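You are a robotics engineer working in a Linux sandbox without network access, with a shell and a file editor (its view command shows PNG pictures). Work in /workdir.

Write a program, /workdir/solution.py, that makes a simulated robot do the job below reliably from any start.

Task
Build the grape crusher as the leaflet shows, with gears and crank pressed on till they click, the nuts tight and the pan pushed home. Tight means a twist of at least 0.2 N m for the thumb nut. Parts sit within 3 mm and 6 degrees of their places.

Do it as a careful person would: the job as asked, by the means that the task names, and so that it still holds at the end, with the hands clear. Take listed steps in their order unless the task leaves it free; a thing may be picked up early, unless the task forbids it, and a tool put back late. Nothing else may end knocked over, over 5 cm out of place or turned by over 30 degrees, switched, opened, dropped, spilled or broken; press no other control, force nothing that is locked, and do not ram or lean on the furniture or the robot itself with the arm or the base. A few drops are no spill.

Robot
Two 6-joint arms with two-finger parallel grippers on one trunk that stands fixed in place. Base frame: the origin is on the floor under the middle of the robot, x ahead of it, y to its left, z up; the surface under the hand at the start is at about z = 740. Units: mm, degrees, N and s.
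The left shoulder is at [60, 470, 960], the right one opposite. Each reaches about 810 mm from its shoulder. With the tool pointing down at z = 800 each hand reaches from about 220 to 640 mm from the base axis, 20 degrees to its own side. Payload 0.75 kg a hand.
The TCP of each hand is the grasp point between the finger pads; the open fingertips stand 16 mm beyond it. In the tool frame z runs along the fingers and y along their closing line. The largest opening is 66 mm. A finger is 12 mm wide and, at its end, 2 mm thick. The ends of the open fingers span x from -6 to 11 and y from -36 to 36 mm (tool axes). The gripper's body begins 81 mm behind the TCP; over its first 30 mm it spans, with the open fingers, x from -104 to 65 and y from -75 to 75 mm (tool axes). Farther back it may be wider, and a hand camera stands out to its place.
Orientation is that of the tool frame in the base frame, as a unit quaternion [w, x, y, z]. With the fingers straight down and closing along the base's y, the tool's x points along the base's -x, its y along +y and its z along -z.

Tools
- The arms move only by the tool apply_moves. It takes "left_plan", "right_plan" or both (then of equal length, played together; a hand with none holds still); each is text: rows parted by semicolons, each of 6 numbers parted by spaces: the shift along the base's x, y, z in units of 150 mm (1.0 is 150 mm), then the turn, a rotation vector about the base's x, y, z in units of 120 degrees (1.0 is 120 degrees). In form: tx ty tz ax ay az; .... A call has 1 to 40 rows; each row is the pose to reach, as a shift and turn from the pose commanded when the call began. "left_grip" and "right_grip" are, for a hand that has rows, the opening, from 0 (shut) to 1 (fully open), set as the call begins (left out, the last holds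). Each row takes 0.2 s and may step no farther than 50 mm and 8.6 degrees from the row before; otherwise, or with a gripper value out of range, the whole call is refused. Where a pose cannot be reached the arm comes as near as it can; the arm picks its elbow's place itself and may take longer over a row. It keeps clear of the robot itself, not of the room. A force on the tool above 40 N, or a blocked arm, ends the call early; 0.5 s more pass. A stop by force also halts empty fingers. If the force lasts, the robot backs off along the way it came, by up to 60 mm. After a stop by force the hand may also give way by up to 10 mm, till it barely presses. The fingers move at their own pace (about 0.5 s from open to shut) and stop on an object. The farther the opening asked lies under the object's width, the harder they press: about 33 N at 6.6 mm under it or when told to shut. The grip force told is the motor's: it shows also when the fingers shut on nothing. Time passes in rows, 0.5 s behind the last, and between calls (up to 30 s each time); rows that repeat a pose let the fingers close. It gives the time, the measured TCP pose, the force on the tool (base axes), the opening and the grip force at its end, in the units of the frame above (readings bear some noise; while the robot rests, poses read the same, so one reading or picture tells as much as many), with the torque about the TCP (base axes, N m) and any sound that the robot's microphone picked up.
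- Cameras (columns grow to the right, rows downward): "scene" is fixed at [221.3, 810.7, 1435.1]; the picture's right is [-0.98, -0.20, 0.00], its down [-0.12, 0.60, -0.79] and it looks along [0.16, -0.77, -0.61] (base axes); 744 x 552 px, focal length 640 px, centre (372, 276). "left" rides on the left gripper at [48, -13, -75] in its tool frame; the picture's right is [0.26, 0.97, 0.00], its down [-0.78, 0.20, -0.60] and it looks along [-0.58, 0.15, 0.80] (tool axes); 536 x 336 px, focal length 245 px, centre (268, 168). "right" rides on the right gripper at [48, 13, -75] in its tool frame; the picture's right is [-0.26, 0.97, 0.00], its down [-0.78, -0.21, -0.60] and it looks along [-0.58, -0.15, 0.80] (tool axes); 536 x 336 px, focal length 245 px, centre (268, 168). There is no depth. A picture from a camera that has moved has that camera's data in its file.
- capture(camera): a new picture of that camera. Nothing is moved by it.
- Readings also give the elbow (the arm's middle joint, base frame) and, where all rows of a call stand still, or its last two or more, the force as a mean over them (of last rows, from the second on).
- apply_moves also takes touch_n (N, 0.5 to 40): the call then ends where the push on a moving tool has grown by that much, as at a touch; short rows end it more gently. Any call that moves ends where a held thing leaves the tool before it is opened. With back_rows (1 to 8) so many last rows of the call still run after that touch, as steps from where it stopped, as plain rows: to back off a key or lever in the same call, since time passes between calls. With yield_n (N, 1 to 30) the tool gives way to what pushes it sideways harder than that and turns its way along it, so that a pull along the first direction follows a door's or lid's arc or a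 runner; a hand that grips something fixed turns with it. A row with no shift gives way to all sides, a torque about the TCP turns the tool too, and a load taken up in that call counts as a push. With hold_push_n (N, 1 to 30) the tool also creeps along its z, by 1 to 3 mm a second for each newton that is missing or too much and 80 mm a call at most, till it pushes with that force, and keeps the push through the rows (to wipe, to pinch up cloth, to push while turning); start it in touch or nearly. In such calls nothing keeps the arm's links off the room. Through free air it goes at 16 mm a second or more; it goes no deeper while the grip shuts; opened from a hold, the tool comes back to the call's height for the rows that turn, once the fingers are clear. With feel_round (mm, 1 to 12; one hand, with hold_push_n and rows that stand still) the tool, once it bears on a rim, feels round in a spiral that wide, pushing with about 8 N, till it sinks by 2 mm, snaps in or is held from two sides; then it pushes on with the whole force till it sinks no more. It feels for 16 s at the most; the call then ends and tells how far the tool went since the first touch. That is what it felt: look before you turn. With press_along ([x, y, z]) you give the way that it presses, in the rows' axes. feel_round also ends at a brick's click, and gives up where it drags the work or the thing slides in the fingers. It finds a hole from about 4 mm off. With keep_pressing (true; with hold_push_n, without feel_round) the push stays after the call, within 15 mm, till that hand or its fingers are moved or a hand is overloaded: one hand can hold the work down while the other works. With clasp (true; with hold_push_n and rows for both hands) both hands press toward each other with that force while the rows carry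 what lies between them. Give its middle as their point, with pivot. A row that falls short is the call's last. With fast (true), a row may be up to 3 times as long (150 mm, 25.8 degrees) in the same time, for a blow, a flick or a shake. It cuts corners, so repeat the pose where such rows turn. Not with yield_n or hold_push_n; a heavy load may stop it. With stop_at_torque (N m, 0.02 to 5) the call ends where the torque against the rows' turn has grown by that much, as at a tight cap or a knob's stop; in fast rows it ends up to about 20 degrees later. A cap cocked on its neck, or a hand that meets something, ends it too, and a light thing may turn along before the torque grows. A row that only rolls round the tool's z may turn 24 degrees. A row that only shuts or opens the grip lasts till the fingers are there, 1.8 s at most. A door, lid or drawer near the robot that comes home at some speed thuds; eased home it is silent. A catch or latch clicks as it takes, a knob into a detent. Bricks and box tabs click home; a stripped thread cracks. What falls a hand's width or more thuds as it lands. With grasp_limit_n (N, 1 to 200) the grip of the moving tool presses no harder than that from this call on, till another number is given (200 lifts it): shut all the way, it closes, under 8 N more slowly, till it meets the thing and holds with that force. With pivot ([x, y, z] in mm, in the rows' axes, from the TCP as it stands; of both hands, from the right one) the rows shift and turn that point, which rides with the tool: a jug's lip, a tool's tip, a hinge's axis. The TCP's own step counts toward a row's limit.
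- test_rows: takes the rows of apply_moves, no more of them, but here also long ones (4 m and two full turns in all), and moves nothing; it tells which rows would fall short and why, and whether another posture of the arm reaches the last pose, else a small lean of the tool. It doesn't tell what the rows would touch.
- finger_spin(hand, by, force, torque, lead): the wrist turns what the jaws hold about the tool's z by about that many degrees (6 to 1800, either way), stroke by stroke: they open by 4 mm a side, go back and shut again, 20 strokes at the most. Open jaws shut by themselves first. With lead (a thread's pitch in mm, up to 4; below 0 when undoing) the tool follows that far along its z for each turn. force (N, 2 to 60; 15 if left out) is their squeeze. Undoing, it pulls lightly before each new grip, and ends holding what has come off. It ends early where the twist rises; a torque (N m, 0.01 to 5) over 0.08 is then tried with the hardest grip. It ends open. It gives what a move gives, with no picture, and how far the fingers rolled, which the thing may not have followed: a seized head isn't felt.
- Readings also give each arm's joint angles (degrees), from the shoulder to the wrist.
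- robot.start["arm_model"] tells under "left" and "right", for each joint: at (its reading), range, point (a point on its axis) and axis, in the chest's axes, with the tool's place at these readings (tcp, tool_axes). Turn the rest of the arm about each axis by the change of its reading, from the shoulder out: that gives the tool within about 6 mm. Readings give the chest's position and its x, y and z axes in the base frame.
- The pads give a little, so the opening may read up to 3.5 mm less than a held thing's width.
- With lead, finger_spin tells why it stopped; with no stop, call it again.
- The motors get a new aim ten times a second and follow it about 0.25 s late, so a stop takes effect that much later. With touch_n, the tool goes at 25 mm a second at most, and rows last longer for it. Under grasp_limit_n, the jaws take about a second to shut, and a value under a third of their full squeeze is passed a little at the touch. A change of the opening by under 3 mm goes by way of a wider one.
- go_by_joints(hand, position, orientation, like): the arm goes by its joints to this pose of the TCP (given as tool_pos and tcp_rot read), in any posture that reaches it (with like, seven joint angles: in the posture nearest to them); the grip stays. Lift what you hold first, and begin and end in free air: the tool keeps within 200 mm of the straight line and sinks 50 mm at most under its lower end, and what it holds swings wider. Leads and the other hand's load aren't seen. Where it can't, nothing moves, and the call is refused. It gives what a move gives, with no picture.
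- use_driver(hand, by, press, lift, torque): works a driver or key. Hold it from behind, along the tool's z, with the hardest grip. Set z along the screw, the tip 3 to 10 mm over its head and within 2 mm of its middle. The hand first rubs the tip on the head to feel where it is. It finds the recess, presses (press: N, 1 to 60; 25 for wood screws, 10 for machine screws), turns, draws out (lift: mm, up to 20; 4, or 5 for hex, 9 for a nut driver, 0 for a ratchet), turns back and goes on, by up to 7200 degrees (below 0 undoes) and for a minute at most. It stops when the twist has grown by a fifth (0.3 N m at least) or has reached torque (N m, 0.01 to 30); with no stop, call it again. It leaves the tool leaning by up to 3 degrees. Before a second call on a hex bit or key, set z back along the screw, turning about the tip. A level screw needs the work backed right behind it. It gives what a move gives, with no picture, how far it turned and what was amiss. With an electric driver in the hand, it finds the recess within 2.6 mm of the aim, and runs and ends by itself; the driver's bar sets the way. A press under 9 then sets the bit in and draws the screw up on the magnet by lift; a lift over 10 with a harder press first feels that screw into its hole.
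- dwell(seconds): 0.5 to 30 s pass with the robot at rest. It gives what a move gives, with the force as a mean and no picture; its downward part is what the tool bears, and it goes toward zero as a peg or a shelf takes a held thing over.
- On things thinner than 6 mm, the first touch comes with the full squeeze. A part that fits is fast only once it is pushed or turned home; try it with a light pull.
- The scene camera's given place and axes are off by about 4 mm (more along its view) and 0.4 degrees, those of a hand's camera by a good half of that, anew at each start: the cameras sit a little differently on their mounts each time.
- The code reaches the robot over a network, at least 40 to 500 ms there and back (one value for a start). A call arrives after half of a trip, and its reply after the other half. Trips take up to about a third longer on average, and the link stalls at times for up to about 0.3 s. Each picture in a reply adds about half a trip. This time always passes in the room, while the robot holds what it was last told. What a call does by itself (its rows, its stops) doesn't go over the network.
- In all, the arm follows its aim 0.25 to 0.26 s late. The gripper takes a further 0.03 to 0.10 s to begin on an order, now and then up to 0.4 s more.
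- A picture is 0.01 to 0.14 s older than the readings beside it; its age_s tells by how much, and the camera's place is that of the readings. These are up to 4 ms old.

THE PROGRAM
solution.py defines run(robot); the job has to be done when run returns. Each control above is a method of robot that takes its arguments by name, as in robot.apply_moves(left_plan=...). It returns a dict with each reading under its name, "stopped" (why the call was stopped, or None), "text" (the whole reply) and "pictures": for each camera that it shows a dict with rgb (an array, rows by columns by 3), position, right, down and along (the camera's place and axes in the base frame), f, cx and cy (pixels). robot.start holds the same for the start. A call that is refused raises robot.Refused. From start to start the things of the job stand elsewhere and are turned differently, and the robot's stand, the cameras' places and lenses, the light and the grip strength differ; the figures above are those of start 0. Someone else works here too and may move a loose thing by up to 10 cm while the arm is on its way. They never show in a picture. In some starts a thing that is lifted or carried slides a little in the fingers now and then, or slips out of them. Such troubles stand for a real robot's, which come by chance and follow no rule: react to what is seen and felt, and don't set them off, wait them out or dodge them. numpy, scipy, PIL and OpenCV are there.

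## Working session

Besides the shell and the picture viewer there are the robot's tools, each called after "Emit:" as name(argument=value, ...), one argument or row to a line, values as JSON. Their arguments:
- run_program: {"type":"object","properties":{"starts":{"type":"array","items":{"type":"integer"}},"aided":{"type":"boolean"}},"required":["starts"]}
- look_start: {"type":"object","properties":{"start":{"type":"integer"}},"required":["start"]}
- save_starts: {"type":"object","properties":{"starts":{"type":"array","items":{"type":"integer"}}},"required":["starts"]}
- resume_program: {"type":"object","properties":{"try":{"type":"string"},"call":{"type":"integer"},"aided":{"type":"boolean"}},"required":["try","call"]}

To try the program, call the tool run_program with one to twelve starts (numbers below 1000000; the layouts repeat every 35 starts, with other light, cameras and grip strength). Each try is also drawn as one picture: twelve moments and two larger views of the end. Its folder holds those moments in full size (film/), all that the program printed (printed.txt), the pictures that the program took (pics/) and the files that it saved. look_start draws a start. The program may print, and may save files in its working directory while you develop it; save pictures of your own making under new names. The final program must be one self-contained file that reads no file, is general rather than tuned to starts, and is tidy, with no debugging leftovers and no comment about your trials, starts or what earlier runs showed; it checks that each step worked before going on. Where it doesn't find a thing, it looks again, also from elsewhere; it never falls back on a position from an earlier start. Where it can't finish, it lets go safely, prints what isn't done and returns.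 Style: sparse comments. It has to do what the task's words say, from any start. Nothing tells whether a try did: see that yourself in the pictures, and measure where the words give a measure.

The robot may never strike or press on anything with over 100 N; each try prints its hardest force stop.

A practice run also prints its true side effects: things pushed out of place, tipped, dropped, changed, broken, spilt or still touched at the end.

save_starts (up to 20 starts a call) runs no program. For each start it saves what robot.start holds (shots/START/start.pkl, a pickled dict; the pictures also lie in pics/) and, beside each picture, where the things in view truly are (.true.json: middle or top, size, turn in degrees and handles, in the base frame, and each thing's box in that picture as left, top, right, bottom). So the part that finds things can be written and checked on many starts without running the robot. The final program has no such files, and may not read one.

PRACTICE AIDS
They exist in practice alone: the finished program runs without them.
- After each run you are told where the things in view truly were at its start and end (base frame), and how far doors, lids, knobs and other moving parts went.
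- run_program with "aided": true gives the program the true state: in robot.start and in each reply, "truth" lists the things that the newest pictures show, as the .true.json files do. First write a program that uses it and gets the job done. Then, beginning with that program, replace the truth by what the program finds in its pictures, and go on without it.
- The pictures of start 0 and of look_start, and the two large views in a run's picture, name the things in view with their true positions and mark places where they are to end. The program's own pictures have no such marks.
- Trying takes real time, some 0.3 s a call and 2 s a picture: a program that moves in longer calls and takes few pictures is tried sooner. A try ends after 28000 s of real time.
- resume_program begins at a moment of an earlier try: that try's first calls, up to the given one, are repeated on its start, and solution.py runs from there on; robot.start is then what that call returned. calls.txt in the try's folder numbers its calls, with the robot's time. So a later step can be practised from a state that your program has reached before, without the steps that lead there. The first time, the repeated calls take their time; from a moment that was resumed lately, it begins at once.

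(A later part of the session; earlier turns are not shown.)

```bash
cd /workdir && cat src/h_find.py src/i_loose.py
```

```text
# ---------------------------------------------------------------- finding things

CELLS = np.array([(x, y, TABLE + 12) for x in range(260, 780, 25) for y in range(-660, 530, 25) if math.hypot(x - 60, abs(y) - 470) < 750])
GRID = np.stack(np.mgrid[240:860:3, -700:620:3], -1).astype(float)


def footprints(votes, half, yaws, rim, count):
    """The scores and poses of the rectangles on the grid that hold the most votes against a rim round them."""
    n = int((norm(half) + rim) / 3) + 1
    scores = []
    for yaw in yaws:
        out = (np.abs(np.stack(np.mgrid[-n:n + 1, -n:n + 1] * 3.0, -1) @ rot(Z, yaw)[:2, :2]) - half).max(2)
        inside, outside = out < 0, (out > rim / 3) & (out < rim)
        scores.append(cv2.filter2D(votes, -1, inside / inside.sum() - outside / max(outside.sum(), 1), borderType=cv2.BORDER_CONSTANT))
    best, yaw, found = np.max(scores, 0), np.argmax(scores, 0), []
    for _ in range(count):
        k = np.unravel_index(best.argmax(), best.shape)
        found.append((best[k], pose(rot(Z, yaws[yaw[k]]), [*GRID[k], TABLE])))
        best[(np.abs((GRID - GRID[k]) @ found[-1][1][:2, :2]) < half + 7).all(2)] = -9
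    return found


class Finder(Bench):
    """Finds the fixtures and the loose parts."""

    def begin(self):
        for h, arm in self.arms.items():
            fit_fingers(self.view_of(arm, self.link.last['pictures'][h]), self.cal, arm.width)
        for arm in self.arms.values():
            arm.set_posture(arm.q)
        self.views, self.wood = [], {}
        self.find_frame()
        self.find_leaflet()
        self.survey(self.views)
        self.find_boards()

    def find_frame(self):
        for h, y in (('left', -20), ('right', -80), ('left', 150), ('right', -250)):
            view = self.look_at(np.array([480, y, TABLE + 50]), 380, [self.arms[h]], slope=35)
            r, g, b = np.moveaxis(view.img, 2, 0)
            pixels = np.stack(np.meshgrid(np.arange(view.w), np.arange(view.h)), -1)
            green = (g > 1.15 * r + 3) & (g > 1.1 * b + 3) & view.free & (view.on_plane(pixels, TABLE + 50)[..., 0] < 700)
            n, labels, stats, middles = cv2.connectedComponentsWithStats(cv2.morphologyEx(green.astype(np.uint8), cv2.MORPH_CLOSE, disc(2)))
            if n < 2 or stats[1:, 4].max() < 2500:
                continue
            middle = view.on_plane(middles[1 + stats[1:, 4].argmax()], TABLE + 50)
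            T = at(middle[0], middle[1], TABLE)
            for _ in range(4):
                T = shifted(T, middle - view.on_plane(pixels[view.cover([(FRAME, T)]) & view.free].mean(0), TABLE + 50))
            self.cal.base['frame'] = T
            self.frame = self.add('frame', FRAME, np.eye(4), 'frame')
            if self.calibrate(view):
                break
            self.things.remove(self.frame)
        else:
            raise Trouble('the frame is not found')
        self.wall = self.frame.T[1, 3] + WALL
        self.leaflet = self.add('leaflet', LEAFLET, at(170, 0, 0), 'frame')
        self.views.append(view)
        for arm in sorted(self.arms.values(), key=lambda a: a.h != h):
            views = [view] if arm.h == h else []
            while len(views) < 3:
                views.append(self.look_at(put(self.frame.T, [0, 0, 80]), 360 - 55 * len(views), [arm], views, [self.frame]))
                self.views.append(views[-1])

    def survey(self, views):
        """Takes pictures till the whole table has been in sight."""
        need = np.ones(len(CELLS))
        for view in views:
            need[self.shown(view)] *= 0.3
        for arm in sorted(self.arms.values(), key=lambda a: -np.abs(a.q - PARKED).max()):
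            mine = CELLS[:, 1] * SIDE[arm.h] < self.frame.T[1, 3] * SIDE[arm.h] + 40
            points = CELLS[mine][arm.dice.permutation(mine.sum())[:30]]
            T, q = (np.concatenate(a) for a in zip(*(self.viewpoints(arm.h, p, 330)[:2] for p in points)))
            keep = np.isfinite(strain(q)) & (T[:, 2, 3] > TABLE + 190)
            T, q = T[keep], q[keep]
            model = [v for v in self.views if v.hand == arm.h][0]
            eyes = T @ self.cal.mount(arm.h)
            sees = np.array([self.shown(model, E, False) for E in eyes])
            for _ in range(9):
                effort = 1.5 + strain(q) + np.abs((q - arm.q) * [1, 1, 1, 0.6, 0.6, 0.5]).max(1) / 60
                top = [k for k in np.argsort(-(sees @ (need * mine)) / effort)[:30] if self.room(arm.h, T[k], 66, self.around(), 30) > 25]
                for k in top:
                    sees[k] = self.shown(model, eyes[k])
                k = max(top, key=lambda k: sees[k] @ (need * mine) / effort[k], default=None)
                if k is None or sees[k] @ (need * mine) < 6:
                    break
                self.travel(arm, T[k], None if arm.held else 66)
                views.append(self.snap(arm))
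                need[self.shown(views[-1])] *= 0.1
                sees[k] = False
        return views

    def shown(self, view, eye=None, hiding=True):
        """Which cells of the table a view shows well, or would show from another place."""
        eye = view.T if eye is None else eye
        Q = put(inv(eye), CELLS)
        far = np.linalg.norm(Q, axis=1)
        ok = view.clear(view.pixel(Q * [1.06, 1.1, 1])) & view.clear(view.pixel(Q)) & (Q[:, 2] > 50) & (Q[:, 2] < 390) & (eye[2, 3] - TABLE > 0.5 * far)
        for shape, T in self.around() if hiding else ():
            ok[ok] = ~shape.hides(put(inv(T), eye[:3, 3]), put(inv(T), CELLS[ok] + Z * 6))
        return ok

    def mosaic(self, views, z, hidden, paint):
        """The table from above at a height, from what paint makes of each view; it fades to zero where it was not seen."""
        total, colour = np.zeros(GRID.shape[:2]), 0
        for view in views:
            Q = put(inv(view.T), np.dstack([GRID, z + 0 * total]))
            uv, far = view.pixel(Q), np.linalg.norm(Q, axis=2)
            weight = view.clear(uv, view.free & ~view.cover(hidden, 2)) * (Q[..., 2] > 50) * ((view.eye[2] - TABLE) / far) ** 3 * (300 / far) ** 2
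            colour += view.sample(uv, paint(view).astype(np.float32)) * weight
            total += weight
        return colour / (total + 0.02)

    def tints(self, view):
        """Lightness, blueness and purpleness against the table's wood."""
        if view.hand not in self.wood:
            seen = np.vstack([v.sample(v.project(CELLS[None, self.shown(v)]))[0] for v in self.views if v.hand == view.hand and self.shown(v).any()])
            r, g, b = seen.T
            seen = seen[(r > 1.2 * b) & (r > 1.08 * g) & (2.2 * b > g)]
            self.wood[view.hand] = np.median(seen[seen[:, 1] > np.percentile(seen[:, 1], 55)], 0)
        if 'tints' not in view.maps:
            r, g, b = np.moveaxis(np.log((view.img + 6) / (self.wood[view.hand] + 6)), 2, 0)
            view.maps['tints'] = g, b - r, r + b - 2 * g
        return view.maps['tints']

    def find_leaflet(self):
        others, T, doubt = self.around(self.leaflet), self.frame.T @ at(198, 0, 0), spread([0.3, 0.3, 3], [20, 30, 2])
        views = sorted(self.views, key=lambda v: -Sight(v, LEAFLET, T, others).share)[:3]
        guesses = [locate(v, LEAFLET, T @ pose(rot(Z, a)), doubt, others).T for v in views for a in (-5, 0, 5)]
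        fit = max((Fit(LEAFLET, views, U, doubt, (5, 4, 3, 2, 1.4, 1), others) for U in guesses), key=lambda f: f.support)
        if fit.support > 0.6:
            self.leaflet.put_at(fit.T, 'frame')

    def find_boards(self):
        def brown(view):
            _, blue, purple = self.tints(view)
            return np.clip((purple - 0.13) / 0.07, -1, 1) * (blue < 0.22) * (purple > -0.25)

        votes = self.mosaic(self.views, TABLE + 10, self.around(), brown)
        for name, side in (('roller board', -1), ('hopper board', 1)):
            shape = FIXTURES[name]
            mine = (GRID[..., 1] - self.frame.T[1, 3]) * side > 0
            score, T = footprints(votes * mine, (shape.high - shape.mid)[:2], range(-16, 17), 0, 1)[0]
            if score < 0.3:
                raise Trouble('the %s is not found' % name)
            self.cal.base[name] = T @ at(*-shape.mid[:2], 0)
            self.add(name, shape, np.eye(4), name)
        for kind, (board, local) in ON_BOARDS.items():
            thing = self.add(kind, SHAPES[kind], local, board, 'loose')
            thing.way = 28 * Z if kind.endswith('roller') else 2 * Z - 26 * thing.T[:3, 0]
        for view in sorted(self.views, key=lambda v: -v.eye[2]):
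            self.calibrate(view, ('roller board', 'hopper board'))
        self.refresh(*self.views)


# ---------------------------------------------------------------- the loose parts

COUNT = {'hopper': 1, 'pan': 1, 'bar': 2, 'nut': 4, 'block': 4}
ALIKE = [('hopper',), ('pan',), ('bar',), ('nut', 'block')]
NEAR = {'hopper': 270, 'pan': 240, 'bar': 225, 'nut': 150, 'block': 150}
SIDES_UP = {'hopper': [(Z, 180)], 'pan': [(Z, 360)], 'bar': [(Z, 180), (-Z, 180), (X, 360)],
            'block': [(Z, 180), (-Z, 180), (X, 360), (Y, 360)], 'nut': [(Z, 1), (-Z, 1), (X, 360), (unit([-5, 0, 6.4]), 360)]}
OUTLINE = {'hopper': 1000, 'pan': 650, 'bar': 820, 'block': 190, 'nut': 140}
FOOT = {'hopper': ((57, 90), 30), 'pan': ((50, 45), 30), 'bar': ((7, 88), 14), 'nut': ((11, 11), 18), 'block': ((11, 11), 18)}


def ramp(v, a, b):
    return np.clip((v - a) / (b - a), 0, 1)


def likeness(kind, light, blue, purple):
    """How much a colour is like that of a kind of part."""
    if kind == 'nut':
        return ramp(purple, -0.1, -0.35)
    if kind == 'block':
        return ramp(blue, 0.1, 0.3) * ramp(light, -0.9, -0.5)
    if kind == 'bar':
        return ramp(blue, 0.05, 0.25) * ramp(light, -0.3, -0.7)
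    return ramp(blue, 0.08, 0.25)


class Seeker(Finder):
    """Finds the loose parts and how they lie."""

    def laid(self, shape, R, place):
        """The pose of a shape let down on what is under a place."""
        T = pose(R, np.r_[place[:2], 0] - R @ shape.mid)
        P = put(T, shape.dots)
        return shifted(T, Z * (self.ground(P) - P[:, 2]).max())

    def merit(self, kind, fit):
        """How well a fit's edges and colours agree with its views."""
        inside, outside = [[0]], [[0]]
        for sight in fit.sights:
            view = sight.view
            if len(sight.i) > 8:
                mask = view.cover([(sight.shape, fit.T)]).astype(np.uint8)
                like = likeness(kind, *self.tints(view))
                inside.append(like[(mask > 0) & view.free])
                outside.append(like[(cv2.dilate(mask, disc(5)) > cv2.dilate(mask, disc(1))) & view.free])
        usual = sum(OUTLINE[kind] * s.view.f / norm(s.view.eye - fit.T[:3, 3]) * s.share for s in fit.sights) + 20
        fit.colour = np.concatenate(inside).mean() - np.concatenate(outside).mean()
        P = put(fit.T, SHAPES[kind].dots)
        afloat = abs((P[:, 2] - self.ground(P)).min())
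        return (fit.support - 0.4) * math.sqrt(fit.size / usual) + 0.3 * fit.colour - 0.015 * np.clip(afloat - 2, 0, 8)

    def lying(self, kind, views, place, others, reach=9, yaws=None, keep=6, thorough=True):
        """Fits a part that lies near a place; yaws is a footprint's heading, if that is known."""
        shape, guesses = SHAPES[kind], []
        for up, period in SIDES_UP[kind]:
            headings = np.arange(0, period, 15 if shape.radius < 30 else 6)
            if yaws is not None:
                headings = [yaws + a + b for a in range(0, period, 180) for b in (-3, 0, 3)]
            guesses += [self.laid(shape, rot(Z, a) @ onto(up, Z), place) for a in headings]
        fit = self.best(kind, views, guesses, reach, others, keep)
        level = np.ptp(self.ground(fit.T[:3, 3] + ring(2, 0, shape.radius + 4))) == 0
        if thorough and shape.radius < 30 and fit.support > 0.4 and (fit.support < 0.7 or not level):
            n = 110 if kind == 'block' else 220
            z, a = 1 - (2 * np.arange(n) + 1) / n, np.arange(n) * 2.39996
            ups = np.c_[np.sqrt(1 - z * z) * np.cos(a), np.sqrt(1 - z * z) * np.sin(a), z]
            turns = [onto(Z, up) @ rot(Z, a) for up in ups for a in range(0, 180 if kind == 'block' else 1, 20)]
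            other = self.best(kind, views, [self.laid(shape, R, fit.T[:3, 3]) for R in turns], 7.5, others, 16)
            fit = other if other.merit > fit.merit + 0.02 else fit
        return fit

    def best(self, kind, views, guesses, reach, others, keep):
        shape = SHAPES[kind]
        scale = np.mean([v.f / norm(v.eye - guesses[0][:3, 3]) for v in views])
        blur = 3 if shape.radius > 30 else 2 if scale > 1.2 else 1
        steps = np.arange(-reach, reach + 0.1, reach / math.ceil(reach * scale / blur / 1.3))
        guesses = rank(shape, views, guesses, lattice(steps, steps, [-6, -3, 0, 3]), blur, others)[:keep]
        sigmas = (5, 4, 3, 2.4, 2, 1.4, 1, 0.8, 0.8) if blur == 3 else (2.4, 2, 1.4, 1.4, 1, 1, 0.8, 0.8, 0.8)
        fits = [Fit(shape, views, T, spread([5, 2, 5] if kind == 'bar' else 10, 4, T[:3, :3]), sigmas, others) for T in guesses]
        for fit in fits:
            fit.kind, fit.merit = kind, self.merit(kind, fit)
        return max(fits, key=lambda f: f.merit)

    def spot(self, kinds, views, count):
        """The likeliest parts of some kinds in some views, among what no known thing explains."""
        def paint(view):
            like = np.max([likeness(k, *self.tints(view)) for k in kinds], 0)
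            return like if len(kinds) == 1 else 0.6 * like + 0.5 * cv2.GaussianBlur(view.edge_power()[0], (0, 0), 1.5)

        def cloth(view):
            _, blue, purple = self.tints(view)
            return (blue > 0.6) | (purple < -0.25)

        kind, others, z = kinds[0], self.around(), self.ground(np.dstack([GRID, GRID[..., 0]])) + 10
        hidden = [(t.shape, t.T) for t in self.things if t.state != 'held' and not t.kind.endswith('board')]
        votes = self.mosaic(views, z, hidden, paint) * (GRID[..., 0] > self.frame.T[0, 3] - 250) * (GRID[..., 1] > self.wall)
        if len(kinds) > 1:
            patches = cv2.morphologyEx((self.mosaic(views, z, hidden, cloth) > 0.35).astype(np.uint8), cv2.MORPH_CLOSE, disc(7))
            votes *= 1 - 0.8 * cv2.dilate(cv2.erode(patches, disc(8)), disc(18))
        half, rim = FOOT[kind]
        yaws, fits = {'bar': range(0, 180, 3), 'nut': [0]}.get(kind, range(0, 180, 10)), []
        for score, T in footprints(votes, np.array(half), yaws, rim, count):
            T = self.laid(SHAPES[kind], T[:3, :3], T[:3, 3])
            clear = {v: Sight(v, SHAPES[kind], T, others).share * (v.eye[2] - TABLE) / norm(v.eye - T[:3, 3]) ** 2 for v in views}
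            good = [v for v in sorted(views, key=lambda v: -clear[v])[:3] if clear[v] > 0.4 * max(clear.values())]
            if score > 0.12 and good:
                reach, yaw = {'bar': 24, 'pan': 30, 'hopper': 24}.get(kind, 7), rvec(T[:3, :3])[2] if kind == 'bar' else None
                fit = max((self.lying(k, good, put(T, SHAPES[kind].mid), others, reach, yaw, 4, False) for k in kinds), key=lambda f: f.merit)
                fits.append((fit.merit + 0.4 * score, fit))
        return [fit for _, fit in sorted(fits, key=lambda f: -f[0])]

    def inspect(self, kinds, T, thing=None):
        """Takes two close looks at a place and fits the part that lies there, if one does."""
        shape, views = SHAPES[kinds[0]], []
        middle = put(T, shape.mid)
        for _ in range(2):
            views.append(self.look_at(middle, NEAR[kinds[0]], None, views, [thing], 60, min(shape.radius, 45)))
        self.refresh(*views)
        reach = {'bar': 36, 'pan': 24, 'hopper': 20}.get(kinds[0], 12)
        fit = max((self.lying(k, views, middle, self.around(thing), reach) for k in kinds), key=lambda f: f.merit)
        if fit.merit < 0.5 and fit.support > 0.5:
            views.append(self.look_at(put(fit.T, shape.mid), NEAR[kinds[0]], None, views, [thing], 45, min(shape.radius, 45)))
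            fit = max((self.lying(k, views, put(fit.T, shape.mid), self.around(thing), reach) for k in kinds), key=lambda f: f.merit)
        return fit if fit.merit > (0.3 if fit.kind == 'bar' else 0.42) and fit.support > 0.55 else None

    def missing(self, kinds):
        return [k for k in kinds for _ in range(COUNT[k] - sum(t.kind == k for t in self.things))]

    def gather(self, views):
        """Adds the missing parts that these views show; a doubtful one gets a closer look."""
        def known(fit):
            return any(t.kind in COUNT and norm(t.T[:3, 3] - fit.T[:3, 3]) < 16 for t in self.things if t.state != 'held')

        for kinds in ALIKE:
            for fit in self.spot(kinds, views, 2 * len(self.missing(kinds)) + 4) if self.missing(kinds) else ():
                if self.missing(kinds) and fit.merit > 0.1 and not known(fit):
                    if fit.merit < 0.5 or fit.kind not in self.missing(kinds):
                        fit = self.inspect(kinds, fit.T)
                    if fit and fit.kind in self.missing(kinds) and not known(fit):
                        self.add(fit.kind, SHAPES[fit.kind], fit.T, None, 'loose')

    def recover(self, place):
        """Looks for missing parts round a place, then all over the table."""
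        place, views = np.r_[place[:2], TABLE + 10], []
        for attempt in range(5):
            if not self.missing(COUNT):
                return
            if attempt < 3:
                views.append(self.look_at(place, 330, None, views, (), 68, 70))
            self.gather(views if attempt < 3 else self.survey([]))
        if self.missing(COUNT):
            raise Trouble('not found: ' + ', '.join(self.missing(COUNT)))

    def take_stock(self):
        self.begin()
        self.gather(self.views)
        for _ in range(2):
            if self.missing(COUNT):
                self.gather(self.survey([]))
```

```bash
cd /workdir && cat src/j_plan.py src/k_hand.py
```

```text
# ---------------------------------------------------------------- grasps, and plans that chain them

TIP = np.array([2.5, 0, 16.0])
STAND_OFF = 42.0
LANDMARKS = lattice([-56, 50], [-90, -45, 0, 45, 90], [10, 60, 115])


def fan(point, closing, approach, leans, depth, width, cost=0.0):
    """Grasps that close along one line, leaning about it, with the fingertips this far beyond a point."""
    grasps = []
    for lean, y in itertools.product(leans, (closing, -closing)):
        z = rot(closing, lean) @ approach
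        R = np.array([np.cross(y, z), y, z]).T
        grasps.append((pose(R, point + z * depth - R @ TIP), width, cost))
    return grasps


def grasps_of(kind):
    o = np.zeros(3)
    if kind == 'block':
        return (fan(o, X, -Z, range(0, 181, 6), 4.5, 18) + fan(o, Y, -Z, range(0, 181, 15), 5, 27.8, 1.0)
                + fan(6 * Z, Y, -Z, range(30, 55, 6), 6, 27.8, 1.0) + fan(9.5 * Y, Z, X, range(0, 360, 15), 5, 16.6, 1.5))
    if kind == 'nut':
        return fan(2.5 * Z, Y, -Z, range(0, 181, 9), 4, 25.8)
    if kind == 'bar':
        spots = [(y * Y + 4.75 * Z, abs(y) / 50) for y in (0, 20, -20, 44, -44, 60, -60)]
        return sum((fan(p, X, -Z, range(0, 66, 6), 4.5, 14, c) + fan(p, X, Z, range(0, 61, 15), 2.3, 14, c)
                    + fan(p, Z, X, range(-60, 61, 15), 4, 8.5, c) for p, c in spots), [])
    if kind.endswith('roller'):
        return sum((fan(x * X, Y, -Z, range(-50, 21, 10), 5, 39.2, abs(x) / 20) for x in (0, -12)), [])
    if kind.endswith('gear'):
        return [(G, w, 1.5 * (1 - G[0, 2])) for G, w, _ in fan(o, rot(X, 15) @ Y, rot(X, 15) @ -Z, range(-90, 1, 10), 3, 45.4)]
    if kind == 'crank':
        return [(pose(rot(X, a)) @ G, w, (a / 70) ** 2) for a in range(-48, 49, 12) for G, w, _ in fan(o, Y, -Z, range(-80, 1, 10), 5, 21.2)]
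    if kind == 'pan':
        return fan(-62 * X, Y, -Z, range(-70, -9, 10), 4, 16) + sum((fan([-48.8, y, 12], X, -Z, range(-50, 51, 10), 7, 2, 0.5) for y in (-24, 24)), [])
    return (fan([0, 41, 36], unit([0, 46.1, -8.9]), -unit([0, 8.9, 46.1]), range(-60, 61, 10), 7, 1.7)
            + fan([44.1, 0, 36], unit([46.1, 0, -6.2]), -unit([6.2, 0, 46.1]), range(-60, 61, 10), 7, 1.7))


def spins(kind):
    """The turns that leave a part as it is."""
    axis, step = {'nut': (Z, 15), 'pan': (Z, 360), 'crank': (Z, 360), 'short roller': (X, 6), 'long roller': (X, 6),
                  'yellow gear': (X, 30), 'red gear': (X, 30)}.get(kind, (Z, 180))
    return np.array([pose(rot(axis, a)) for a in range(0, 360, step)])


def usable(kind, G, width):
    """Whether a grasp leaves the rest of the hand clear of the part."""
    finger, body = HANDS['left']
    shape = SHAPES[kind]
    return apart(body, G, shape, np.eye(4), 9) > 8 and min(apart(finger, G @ L, shape, np.eye(4), 2) for L in jaws(width + 6)) > 1.5


class Station:
    """A pose at which a part may be taken or left; way leads out of it."""

    def __init__(self, T, way, cost=0.0, role='table'):
        self.T, self.way, self.cost, self.role = T, np.asarray(way, float), cost, role


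class Grasp:
    def __init__(self, arm, T, width, station):
        self.arm, self.T, self.width, self.station = arm, T, width, station


class Planner(Seeker):
    """Finds how to take a part and get it to a goal, setting it down or handing it over on the way if need be."""

    grasp_lists = {}

    def free_spots(self, thing, avoid=()):
        """Level places with room round them for a part, well spread."""
        size = max(thing.shape.radius * 0.75, 30)
        P = lattice(np.arange(-200, 160, 20), np.arange(-560, 500, 20), [0]) + self.frame.T[:3, 3]
        rims = np.array([self.ground(P + d) for d in ring(2, 0, min(thing.shape.radius, 62) + 6, 12)])
        P[:, 2] = rims[0] + 12
        others = [(t.shape, t.T) for t in self.things if t is not thing and t.state != 'held' and not t.kind.endswith('board')]
        posts = [(np.vstack(t.shape.solids[1:]), t.T) for t in self.things if t.kind.endswith('board')]
        room = np.min([shape.depth(put(inv(T), P)) for shape, T in others + list(avoid)], 0)
        for V, T in posts:
            room = np.minimum(room, np.linalg.norm(put(T, V)[:, None, :2] - P[:, :2], axis=2).min(0))
        reach = np.min([np.linalg.norm(P - shoulder(h), axis=1) for h in SIDE], 0)
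        keep = (np.ptp(rims, axis=0) == 0) & (room > size + 8) & (reach < 680) & (reach > 370) & (P[:, 0] - self.frame.T[0, 3] > size - 225)
        P, score, spots = P[keep], np.minimum(room[keep], size + 40) - 0.06 * np.linalg.norm(P[keep] - self.frame.T[:3, 3] + 130 * X, axis=1), []
        while len(P) and len(spots) < 14:
            spots.append(P[score.argmax()])
            far = np.linalg.norm(P - spots[-1], axis=1) > 55
            P, score = P[far], score[far]
        return spots

    def stopovers(self, thing, avoid=()):
        sides = [(up, period) for up, period in SIDES_UP[thing.kind][:4 if thing.kind == 'block' else 3 if thing.kind == 'nut' else 1]]
        stations = [Station(self.laid(thing.shape, rot(Z, a) @ onto(up, Z), p), 25 * Z, 0.0 if up[2] > 0.9 else 1.5)
                    for p in self.free_spots(thing, avoid) for up, period in sides for a in range(0, period, 15 if up[2] > 0.9 else 30)]
        if thing.kind == 'bar':
            stations += [Station(pose(rot(Z, a) @ rot(X, b) @ rot(Y, c), [400, 0, 1010]), 0 * Z, 1.5, 'air')
                         for a in range(0, 180, 30) for b in (-40, 0, 40, 90) for c in range(0, 360, 30)]
        return stations

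    def reach_costs(self, h, T, way):
        """A quick price for tool poses, from the arm's posture and the table alone."""
        cost = np.full(T.shape[:-2], np.inf)
        body = HANDS[h][1]
        ok = (T[..., 2, 2] < 0.3) & (T[..., 2, :3] @ body.V[::3].T + T[..., 2, 3:] > TABLE + 8).all(-1)
        T, way = T[ok], np.broadcast_to(way, cost.shape + (3,))[ok]
        back, out = T.copy(), T.copy()
        back[:, :3, 3] -= T[:, :3, 2] * STAND_OFF
        out[:, :3, 3] += way
        q = [self.cal.roughly(h, U) for U in (T, back, out)]
        swing = np.maximum(np.abs(q[1] - q[0]).max(1), np.abs(q[2] - q[0]).max(1))
        lean = 0.8 * (1 + T[:, 2, 2]) + 4 * np.minimum(T[:, 2, 0], 0) ** 2
        cost[ok] = np.nan_to_num(strain(q[0]) + 0.5 * np.maximum(strain(q[1]), strain(q[2])) + (swing / 30) ** 4 + lean, nan=np.inf, posinf=np.inf)
        return cost

    def blindness(self, h, T):
        """A price for tool poses whose camera sees little of the frame."""
        C = T @ self.cal.mount(h)
        Q = (put(self.frame.T, LANDMARKS) - C[..., None, :3, 3]) @ C[..., :3, :3]
        seen = (np.abs(Q[..., 0]) < Q[..., 2]) & (Q[..., 1] > -0.62 * Q[..., 2]) & (Q[..., 1] < 0.25 * Q[..., 2])
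        return 3 * np.maximum(1 - seen.sum(-1) / 4, 0) ** 2

    def crowding(self, thing, grasp, others):
        """The price of how little room a grasp leaves at a station."""
        h, T, way = grasp.arm.h, grasp.T, grasp.station.way
        wide = grasp.width + (5 if grasp.station.role == 'goal' else 7)
        room = self.room(h, T, wide, others)
        if room > 0.7:
            near = min(self.room(h, shifted(T, -T[:3, 2] * d), wide, others) for d in (12, 26, STAND_OFF))
            room = min(room, near, *(self.room(h, shifted(T, way * share), grasp.width, others) for share in (0.5, 1)))
        if room > 0.7 and grasp.station.role == 'table':
            lifted = shifted(grasp.station.T, 6 * Z)
            room = min(room, self.gap_to(thing.shape, lifted, others, 6) * 2 - 3)
        return 1.5 * (1 - room / 8) ** 2 if room > 0.7 else np.inf

    def hand_parts(self, h, T, width):
        finger, body = HANDS[h]
        return [(body, T)] + [(finger, T @ L) for L in jaws(width)]

    def plan(self, thing, goals, stopovers=(), ignore=()):
        """The cheapest chain of grasps from where a part is to a goal, as (take, leave) pairs, and its price."""
        kind, arms = thing.kind, list(self.arms.values())
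        if kind not in self.grasp_lists:
            self.grasp_lists[kind] = [g for g in grasps_of(kind) if usable(kind, *g[:2])]
        classes = [(arm, *g) for arm in arms for g in self.grasp_lists[kind]]
        holder = next((a for a in arms if a.held is thing), None)
        if holder:
            classes.append((holder, inv(holder.hold), holder.span, 0.0))
        start = Station(thing.T, thing.way, 0.0, 'start')
        stations, S = [start] + list(goals) + list(stopovers), spins(kind)
        places = np.array([s.T for s in stations])[:, None, None] @ S[None, None]
        G, hands = np.array([c[1] for c in classes]), np.array([c[0].h for c in classes])
        ways = np.array([s.way for s in stations])[:, None, None]
        table = np.empty((len(stations), len(classes), len(S)), np.float32)
        for h in SIDE:
            T = places @ G[None, hands == h, None]
            table[:, hands == h] = self.reach_costs(h, T, ways)
            for m, station in enumerate(stations):
                if station.role == 'goal':
                    table[m, hands == h] += self.blindness(h, at(*station.way) @ T[m])
        table += np.array([c[3] for c in classes])[:, None] / 2 + np.array([s.cost for s in stations])[:, None, None] / 2
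        if holder:
            table[0], table[0, -1] = np.inf, 0
        air = np.array([s.role == 'air' for s in stations])
        others, checked = self.around(thing, *ignore), {(0, len(classes) - 1, 0)} if holder else set()
        costs, other_hand = table.min(2), hands[:, None] != np.array(list(SIDE))
        for _ in range(4000):
            chain, price = cheapest(costs, len(goals), air, other_hand, len(classes) - 1 if holder else None)
            if not chain:
                break
            steps, sound = [], True
            for m, k in chain:
                n = int(table[m, k].argmin())
                steps.append(Grasp(classes[k][0], places[m, 0, n] @ G[k], classes[k][2], stations[m]))
                steps[-1].part = places[m, 0, n]
                if sound and (m, k, n) not in checked:
                    checked.add((m, k, n))
                    extra = self.crowding(thing, steps[-1], others)
                    table[m, k, n] += extra
                    costs[m, k], sound = table[m, k].min(), extra < 0.25
            for i in range(1, len(steps) - 1, 2):
                give, take = steps[i:i + 2]
                if sound and give.station.role == 'air' and not self.can_pass(give, take):
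                    costs[chain[i + 1]], sound = np.inf, False
            if sound:
                return list(zip(steps[::2], steps[1::2])), price
        return None, np.inf

    def can_pass(self, give, take):
        giver = self.hand_parts(give.arm.h, give.T, give.width + 12)
        return (norm(give.T[:3, 3] - take.T[:3, 3]) > 38 and angle(give.T[:3, 2], take.T[:3, 2]) > 70
                and min(self.room(take.arm.h, shifted(take.T, -take.T[:3, 2] * d), take.width + 14, giver, 14) for d in (0, STAND_OFF)) > 12)


def cheapest(costs, goals, air, other_hand, held):
    """The best chain of (station, grasp) from station 0 to one of the next few, by up to three grasps.

    In the air a part can only pass from one hand to the other."""
    first = 1 + goals
    values, moves = [costs[1:first].min(0)], []
    for _ in range(2 if len(costs) > first else 0):
        onward = costs[first:] + values[-1]
        if held is not None:
            onward[:, held] = np.inf
        by_hand = np.stack([np.where(air[first:, None] & ~other_hand[:, j], np.inf, onward) for j in (0, 1)])
        then, rest = by_hand.argmin(2), by_hand.min(2)
        mine = other_hand[:, 0].astype(int)
        total = costs[first:] + rest[mine].T + 3.0
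        via = total.argmin(0)
        moves.append((first + via, then[mine, via]))
        values.append(total.min(0))
    totals = costs[0] + np.array(values)
    legs, k = np.unravel_index(totals.argmin(), totals.shape)
    price, chain = float(totals[legs, k]), [(0, k)]
    if not np.isfinite(price):
        return None, price
    for via, then in moves[:legs][::-1]:
        chain += [(via[k], k), (via[k], then[k])]
        k = then[k]
    return chain + [(1 + costs[1:first, k].argmin(), k)], price


# ---------------------------------------------------------------- taking, carrying and leaving parts

def pivoted(doubt, lever):
    """A pose covariance about a point, for a body whose origin lies at lever from it."""
    B = np.eye(6)
    B[3:, :3] = np.cross(np.eye(3), lever).T * math.pi / 180
    return B @ doubt @ B.T


class Handler(Planner):
    """Moves parts about, checking each grasp by the fingers' width and by sight."""

    def confirm(self, thing):
        """Makes sure of how a loose part lies; one that is not there is looked for."""
        if thing.kind in COUNT and not thing.sure:
            place = thing.T
            fit = self.inspect((thing.kind,), place, thing)
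            if not fit:
                self.things.remove(thing)
                self.recover(place[:3, 3])
                raise Trouble('a %s was not where it had been seen' % thing.kind)
            thing.put_at(fit.T)
            thing.sure = True

    def refit(self, thing, view):
        """Corrects the pose of a part that a hand is over; False if it is not there."""
        fit = locate(view, thing.shape, thing.T, spread(1.5, 1.5), self.around(thing))
        if fit.support > 0.5 and fit.strain < 25:
            thing.put_at(fit.T, thing.anchor)
            return True
        return False

    def widest(self, arm, T, width, others):
        for extra in (22, 16, 12, 9, 7):
            if all(self.room(arm.h, shifted(T, -T[:3, 2] * d), min(width + extra, 66), others) > 2.5 for d in (0, 12, 26)):
                break
        return min(width + extra, 66)

    def take(self, thing, grasp):
        arm, G = grasp.arm, inv(thing.T) @ grasp.T
        self.travel(arm, shifted(grasp.T, -grasp.T[:3, 2] * STAND_OFF), opening=self.widest(arm, grasp.T, grasp.width, self.around(thing)))
        thing.sure = False
        if not self.refit(thing, self.snap(arm)):
            raise Trouble('a %s has moved' % thing.kind)
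        self.close_on(arm, thing, thing.T @ G, grasp.width)
        self.lift(arm, thing.way)
        self.see_hold(arm, self.snap(arm))

    def close_on(self, arm, thing, T, width):
        arm.inside = unit(thing.way)
        stop = arm.follow(arm.line(shifted(T, -T[:3, 2] * 6))) or arm.shift(put(T, TIP), TIP, T[:3, 2])
        if stop:
            raise Trouble('the fingers met something beside a %s' % thing.kind)
        arm.settle(T, TIP, 0.7, T[:3, 2], 2)
        arm.grip(0)
        if not -4.5 < arm.width - width < 2.5:
            raise Trouble('the fingers did not close on a %s as they should' % thing.kind)
        arm.hold = inv(arm.T) @ thing.T
        arm.hold[1, 3] -= put(arm.hold, put(inv(thing.T) @ T, TIP))[1]
        arm.held, arm.span, arm.clasp, thing.state = thing, width, arm.width, 'held'

    def lift(self, arm, way):
        stop = arm.follow(arm.line(shifted(arm.T, way)))
        arm.inside = None
        if stop:
            raise Trouble('a %s did not come away: %s' % (arm.held.kind, stop))

    def see_hold(self, arm, view):
        """Finds how a part lies between the fingers, in which it may have turned or slid."""
        thing, tool, others = arm.held, arm.T, self.around()
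        T, pad, R = tool @ arm.hold, put(tool, TIP - 4 * Z), tool[:3, :3]
        doubt = pivoted(spread([2, 5, 2], [2.5, 0.4, 2.5], R), T[:3, 3] - pad)
        fit = Fit(thing.shape, [view], T, doubt, (5, 4, 3, 2, 1.4, 1, 0.8, 0.8), others, True)
        if fit.support < 0.72:
            steps = np.arange(-9, 9.1, 1.5)
            guesses = rank(thing.shape, [view], [about(pad, rot(R[:, 1], a)) @ T for a in range(-45, 46, 3)], lattice(steps, [0], steps) @ R.T, 3, others, True)
            fits = [Fit(thing.shape, [view], U, doubt, (5, 4, 3, 2, 1.4, 1, 0.8, 0.8), others, True) for U in guesses[:4]]
            fit = max(fits + [fit], key=lambda f: f.support + 0.05 * (f is fit))
        if fit.support < 0.45 or arm.width < arm.clasp - 5:
            arm.held = None
            self.things.remove(thing)
            self.lost_at = tool[:3, 3]
            raise Trouble('a %s is not in the hand' % thing.kind)
        arm.hold = inv(tool) @ fit.T
        return fit

    def let_go(self, arm, T, state, anchor=None):
        """Opens the fingers and draws them back, leaving the part at T."""
        thing = arm.held
        arm.grip(self.widest(arm, arm.T, arm.span, self.around()))
        arm.held, thing.state = None, state
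        thing.put_at(T, anchor)
        self.draw_back(arm)

    def draw_back(self, arm, way=None):
        way = -arm.T[:3, 2] * STAND_OFF if way is None else way
        arm.follow(arm.line(shifted(arm.T, way)), free=False)
        arm.inside = None

    def set_down(self, thing, leave):
        arm = leave.arm
        self.travel(arm, shifted(leave.T, 25 * Z))
        self.see_hold(arm, self.snap(arm))
        T = leave.part @ inv(arm.hold)
        if norm(gap(T, leave.T)[:3]) > 6:
            return
        arm.inside = Z
        if arm.follow(arm.line(shifted(T, 6 * Z))) or arm.shift(put(T, TIP) - 0.5 * Z, TIP, free=False):
            self.lift(arm, 25 * Z)
        self.let_go(arm, self.laid(thing.shape, leave.part[:3, :3], put(arm.T @ arm.hold, thing.shape.mid)), 'loose')
        thing.way, thing.sure = 25 * Z, self.refit(thing, self.snap(arm))

    def fetch(self, thing, goals, avoid=()):
        """Gets a part into a hand that can leave it at one of the goals, and returns how."""
        for _ in range(9):
            if thing.state != 'held':
                self.confirm(thing)
            legs, price = self.plan(thing, goals)
            if price > 7:
                legs, price = self.plan(thing, goals, self.stopovers(thing, avoid))
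            if not legs:
                raise Trouble('no grasp gets a %s to its place' % thing.kind)
            take, leave = legs[0]
            if thing.state != 'held':
                self.take(thing, take)
            elif len(legs) == 1:
                return leave
            else:
                self.set_down(thing, leave)
        raise Trouble('a %s does not get into a fit grasp' % thing.kind)

    def put_aside(self, thing, avoid=()):
        for _ in range(3):
            self.set_down(thing, self.fetch(thing, [s for s in self.stopovers(thing, avoid) if s.role == 'table'], avoid))
            if thing.state != 'held':
                return
        raise Trouble('a %s cannot be set down' % thing.kind)

    def regain(self):
        """After a trouble, gets the hands into free air and finds what has gone astray."""
        for arm in self.arms.values():
            if arm.inside is not None and arm.held:
                self.lift(arm, 30 * arm.inside)
            elif arm.inside is not None:
                arm.grip(min(max(arm.opening, arm.width + 8), 66))
                self.draw_back(arm)
            if arm.held:
                self.see_hold(arm, self.snap(arm))
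        self.recover(self.lost_at)
```

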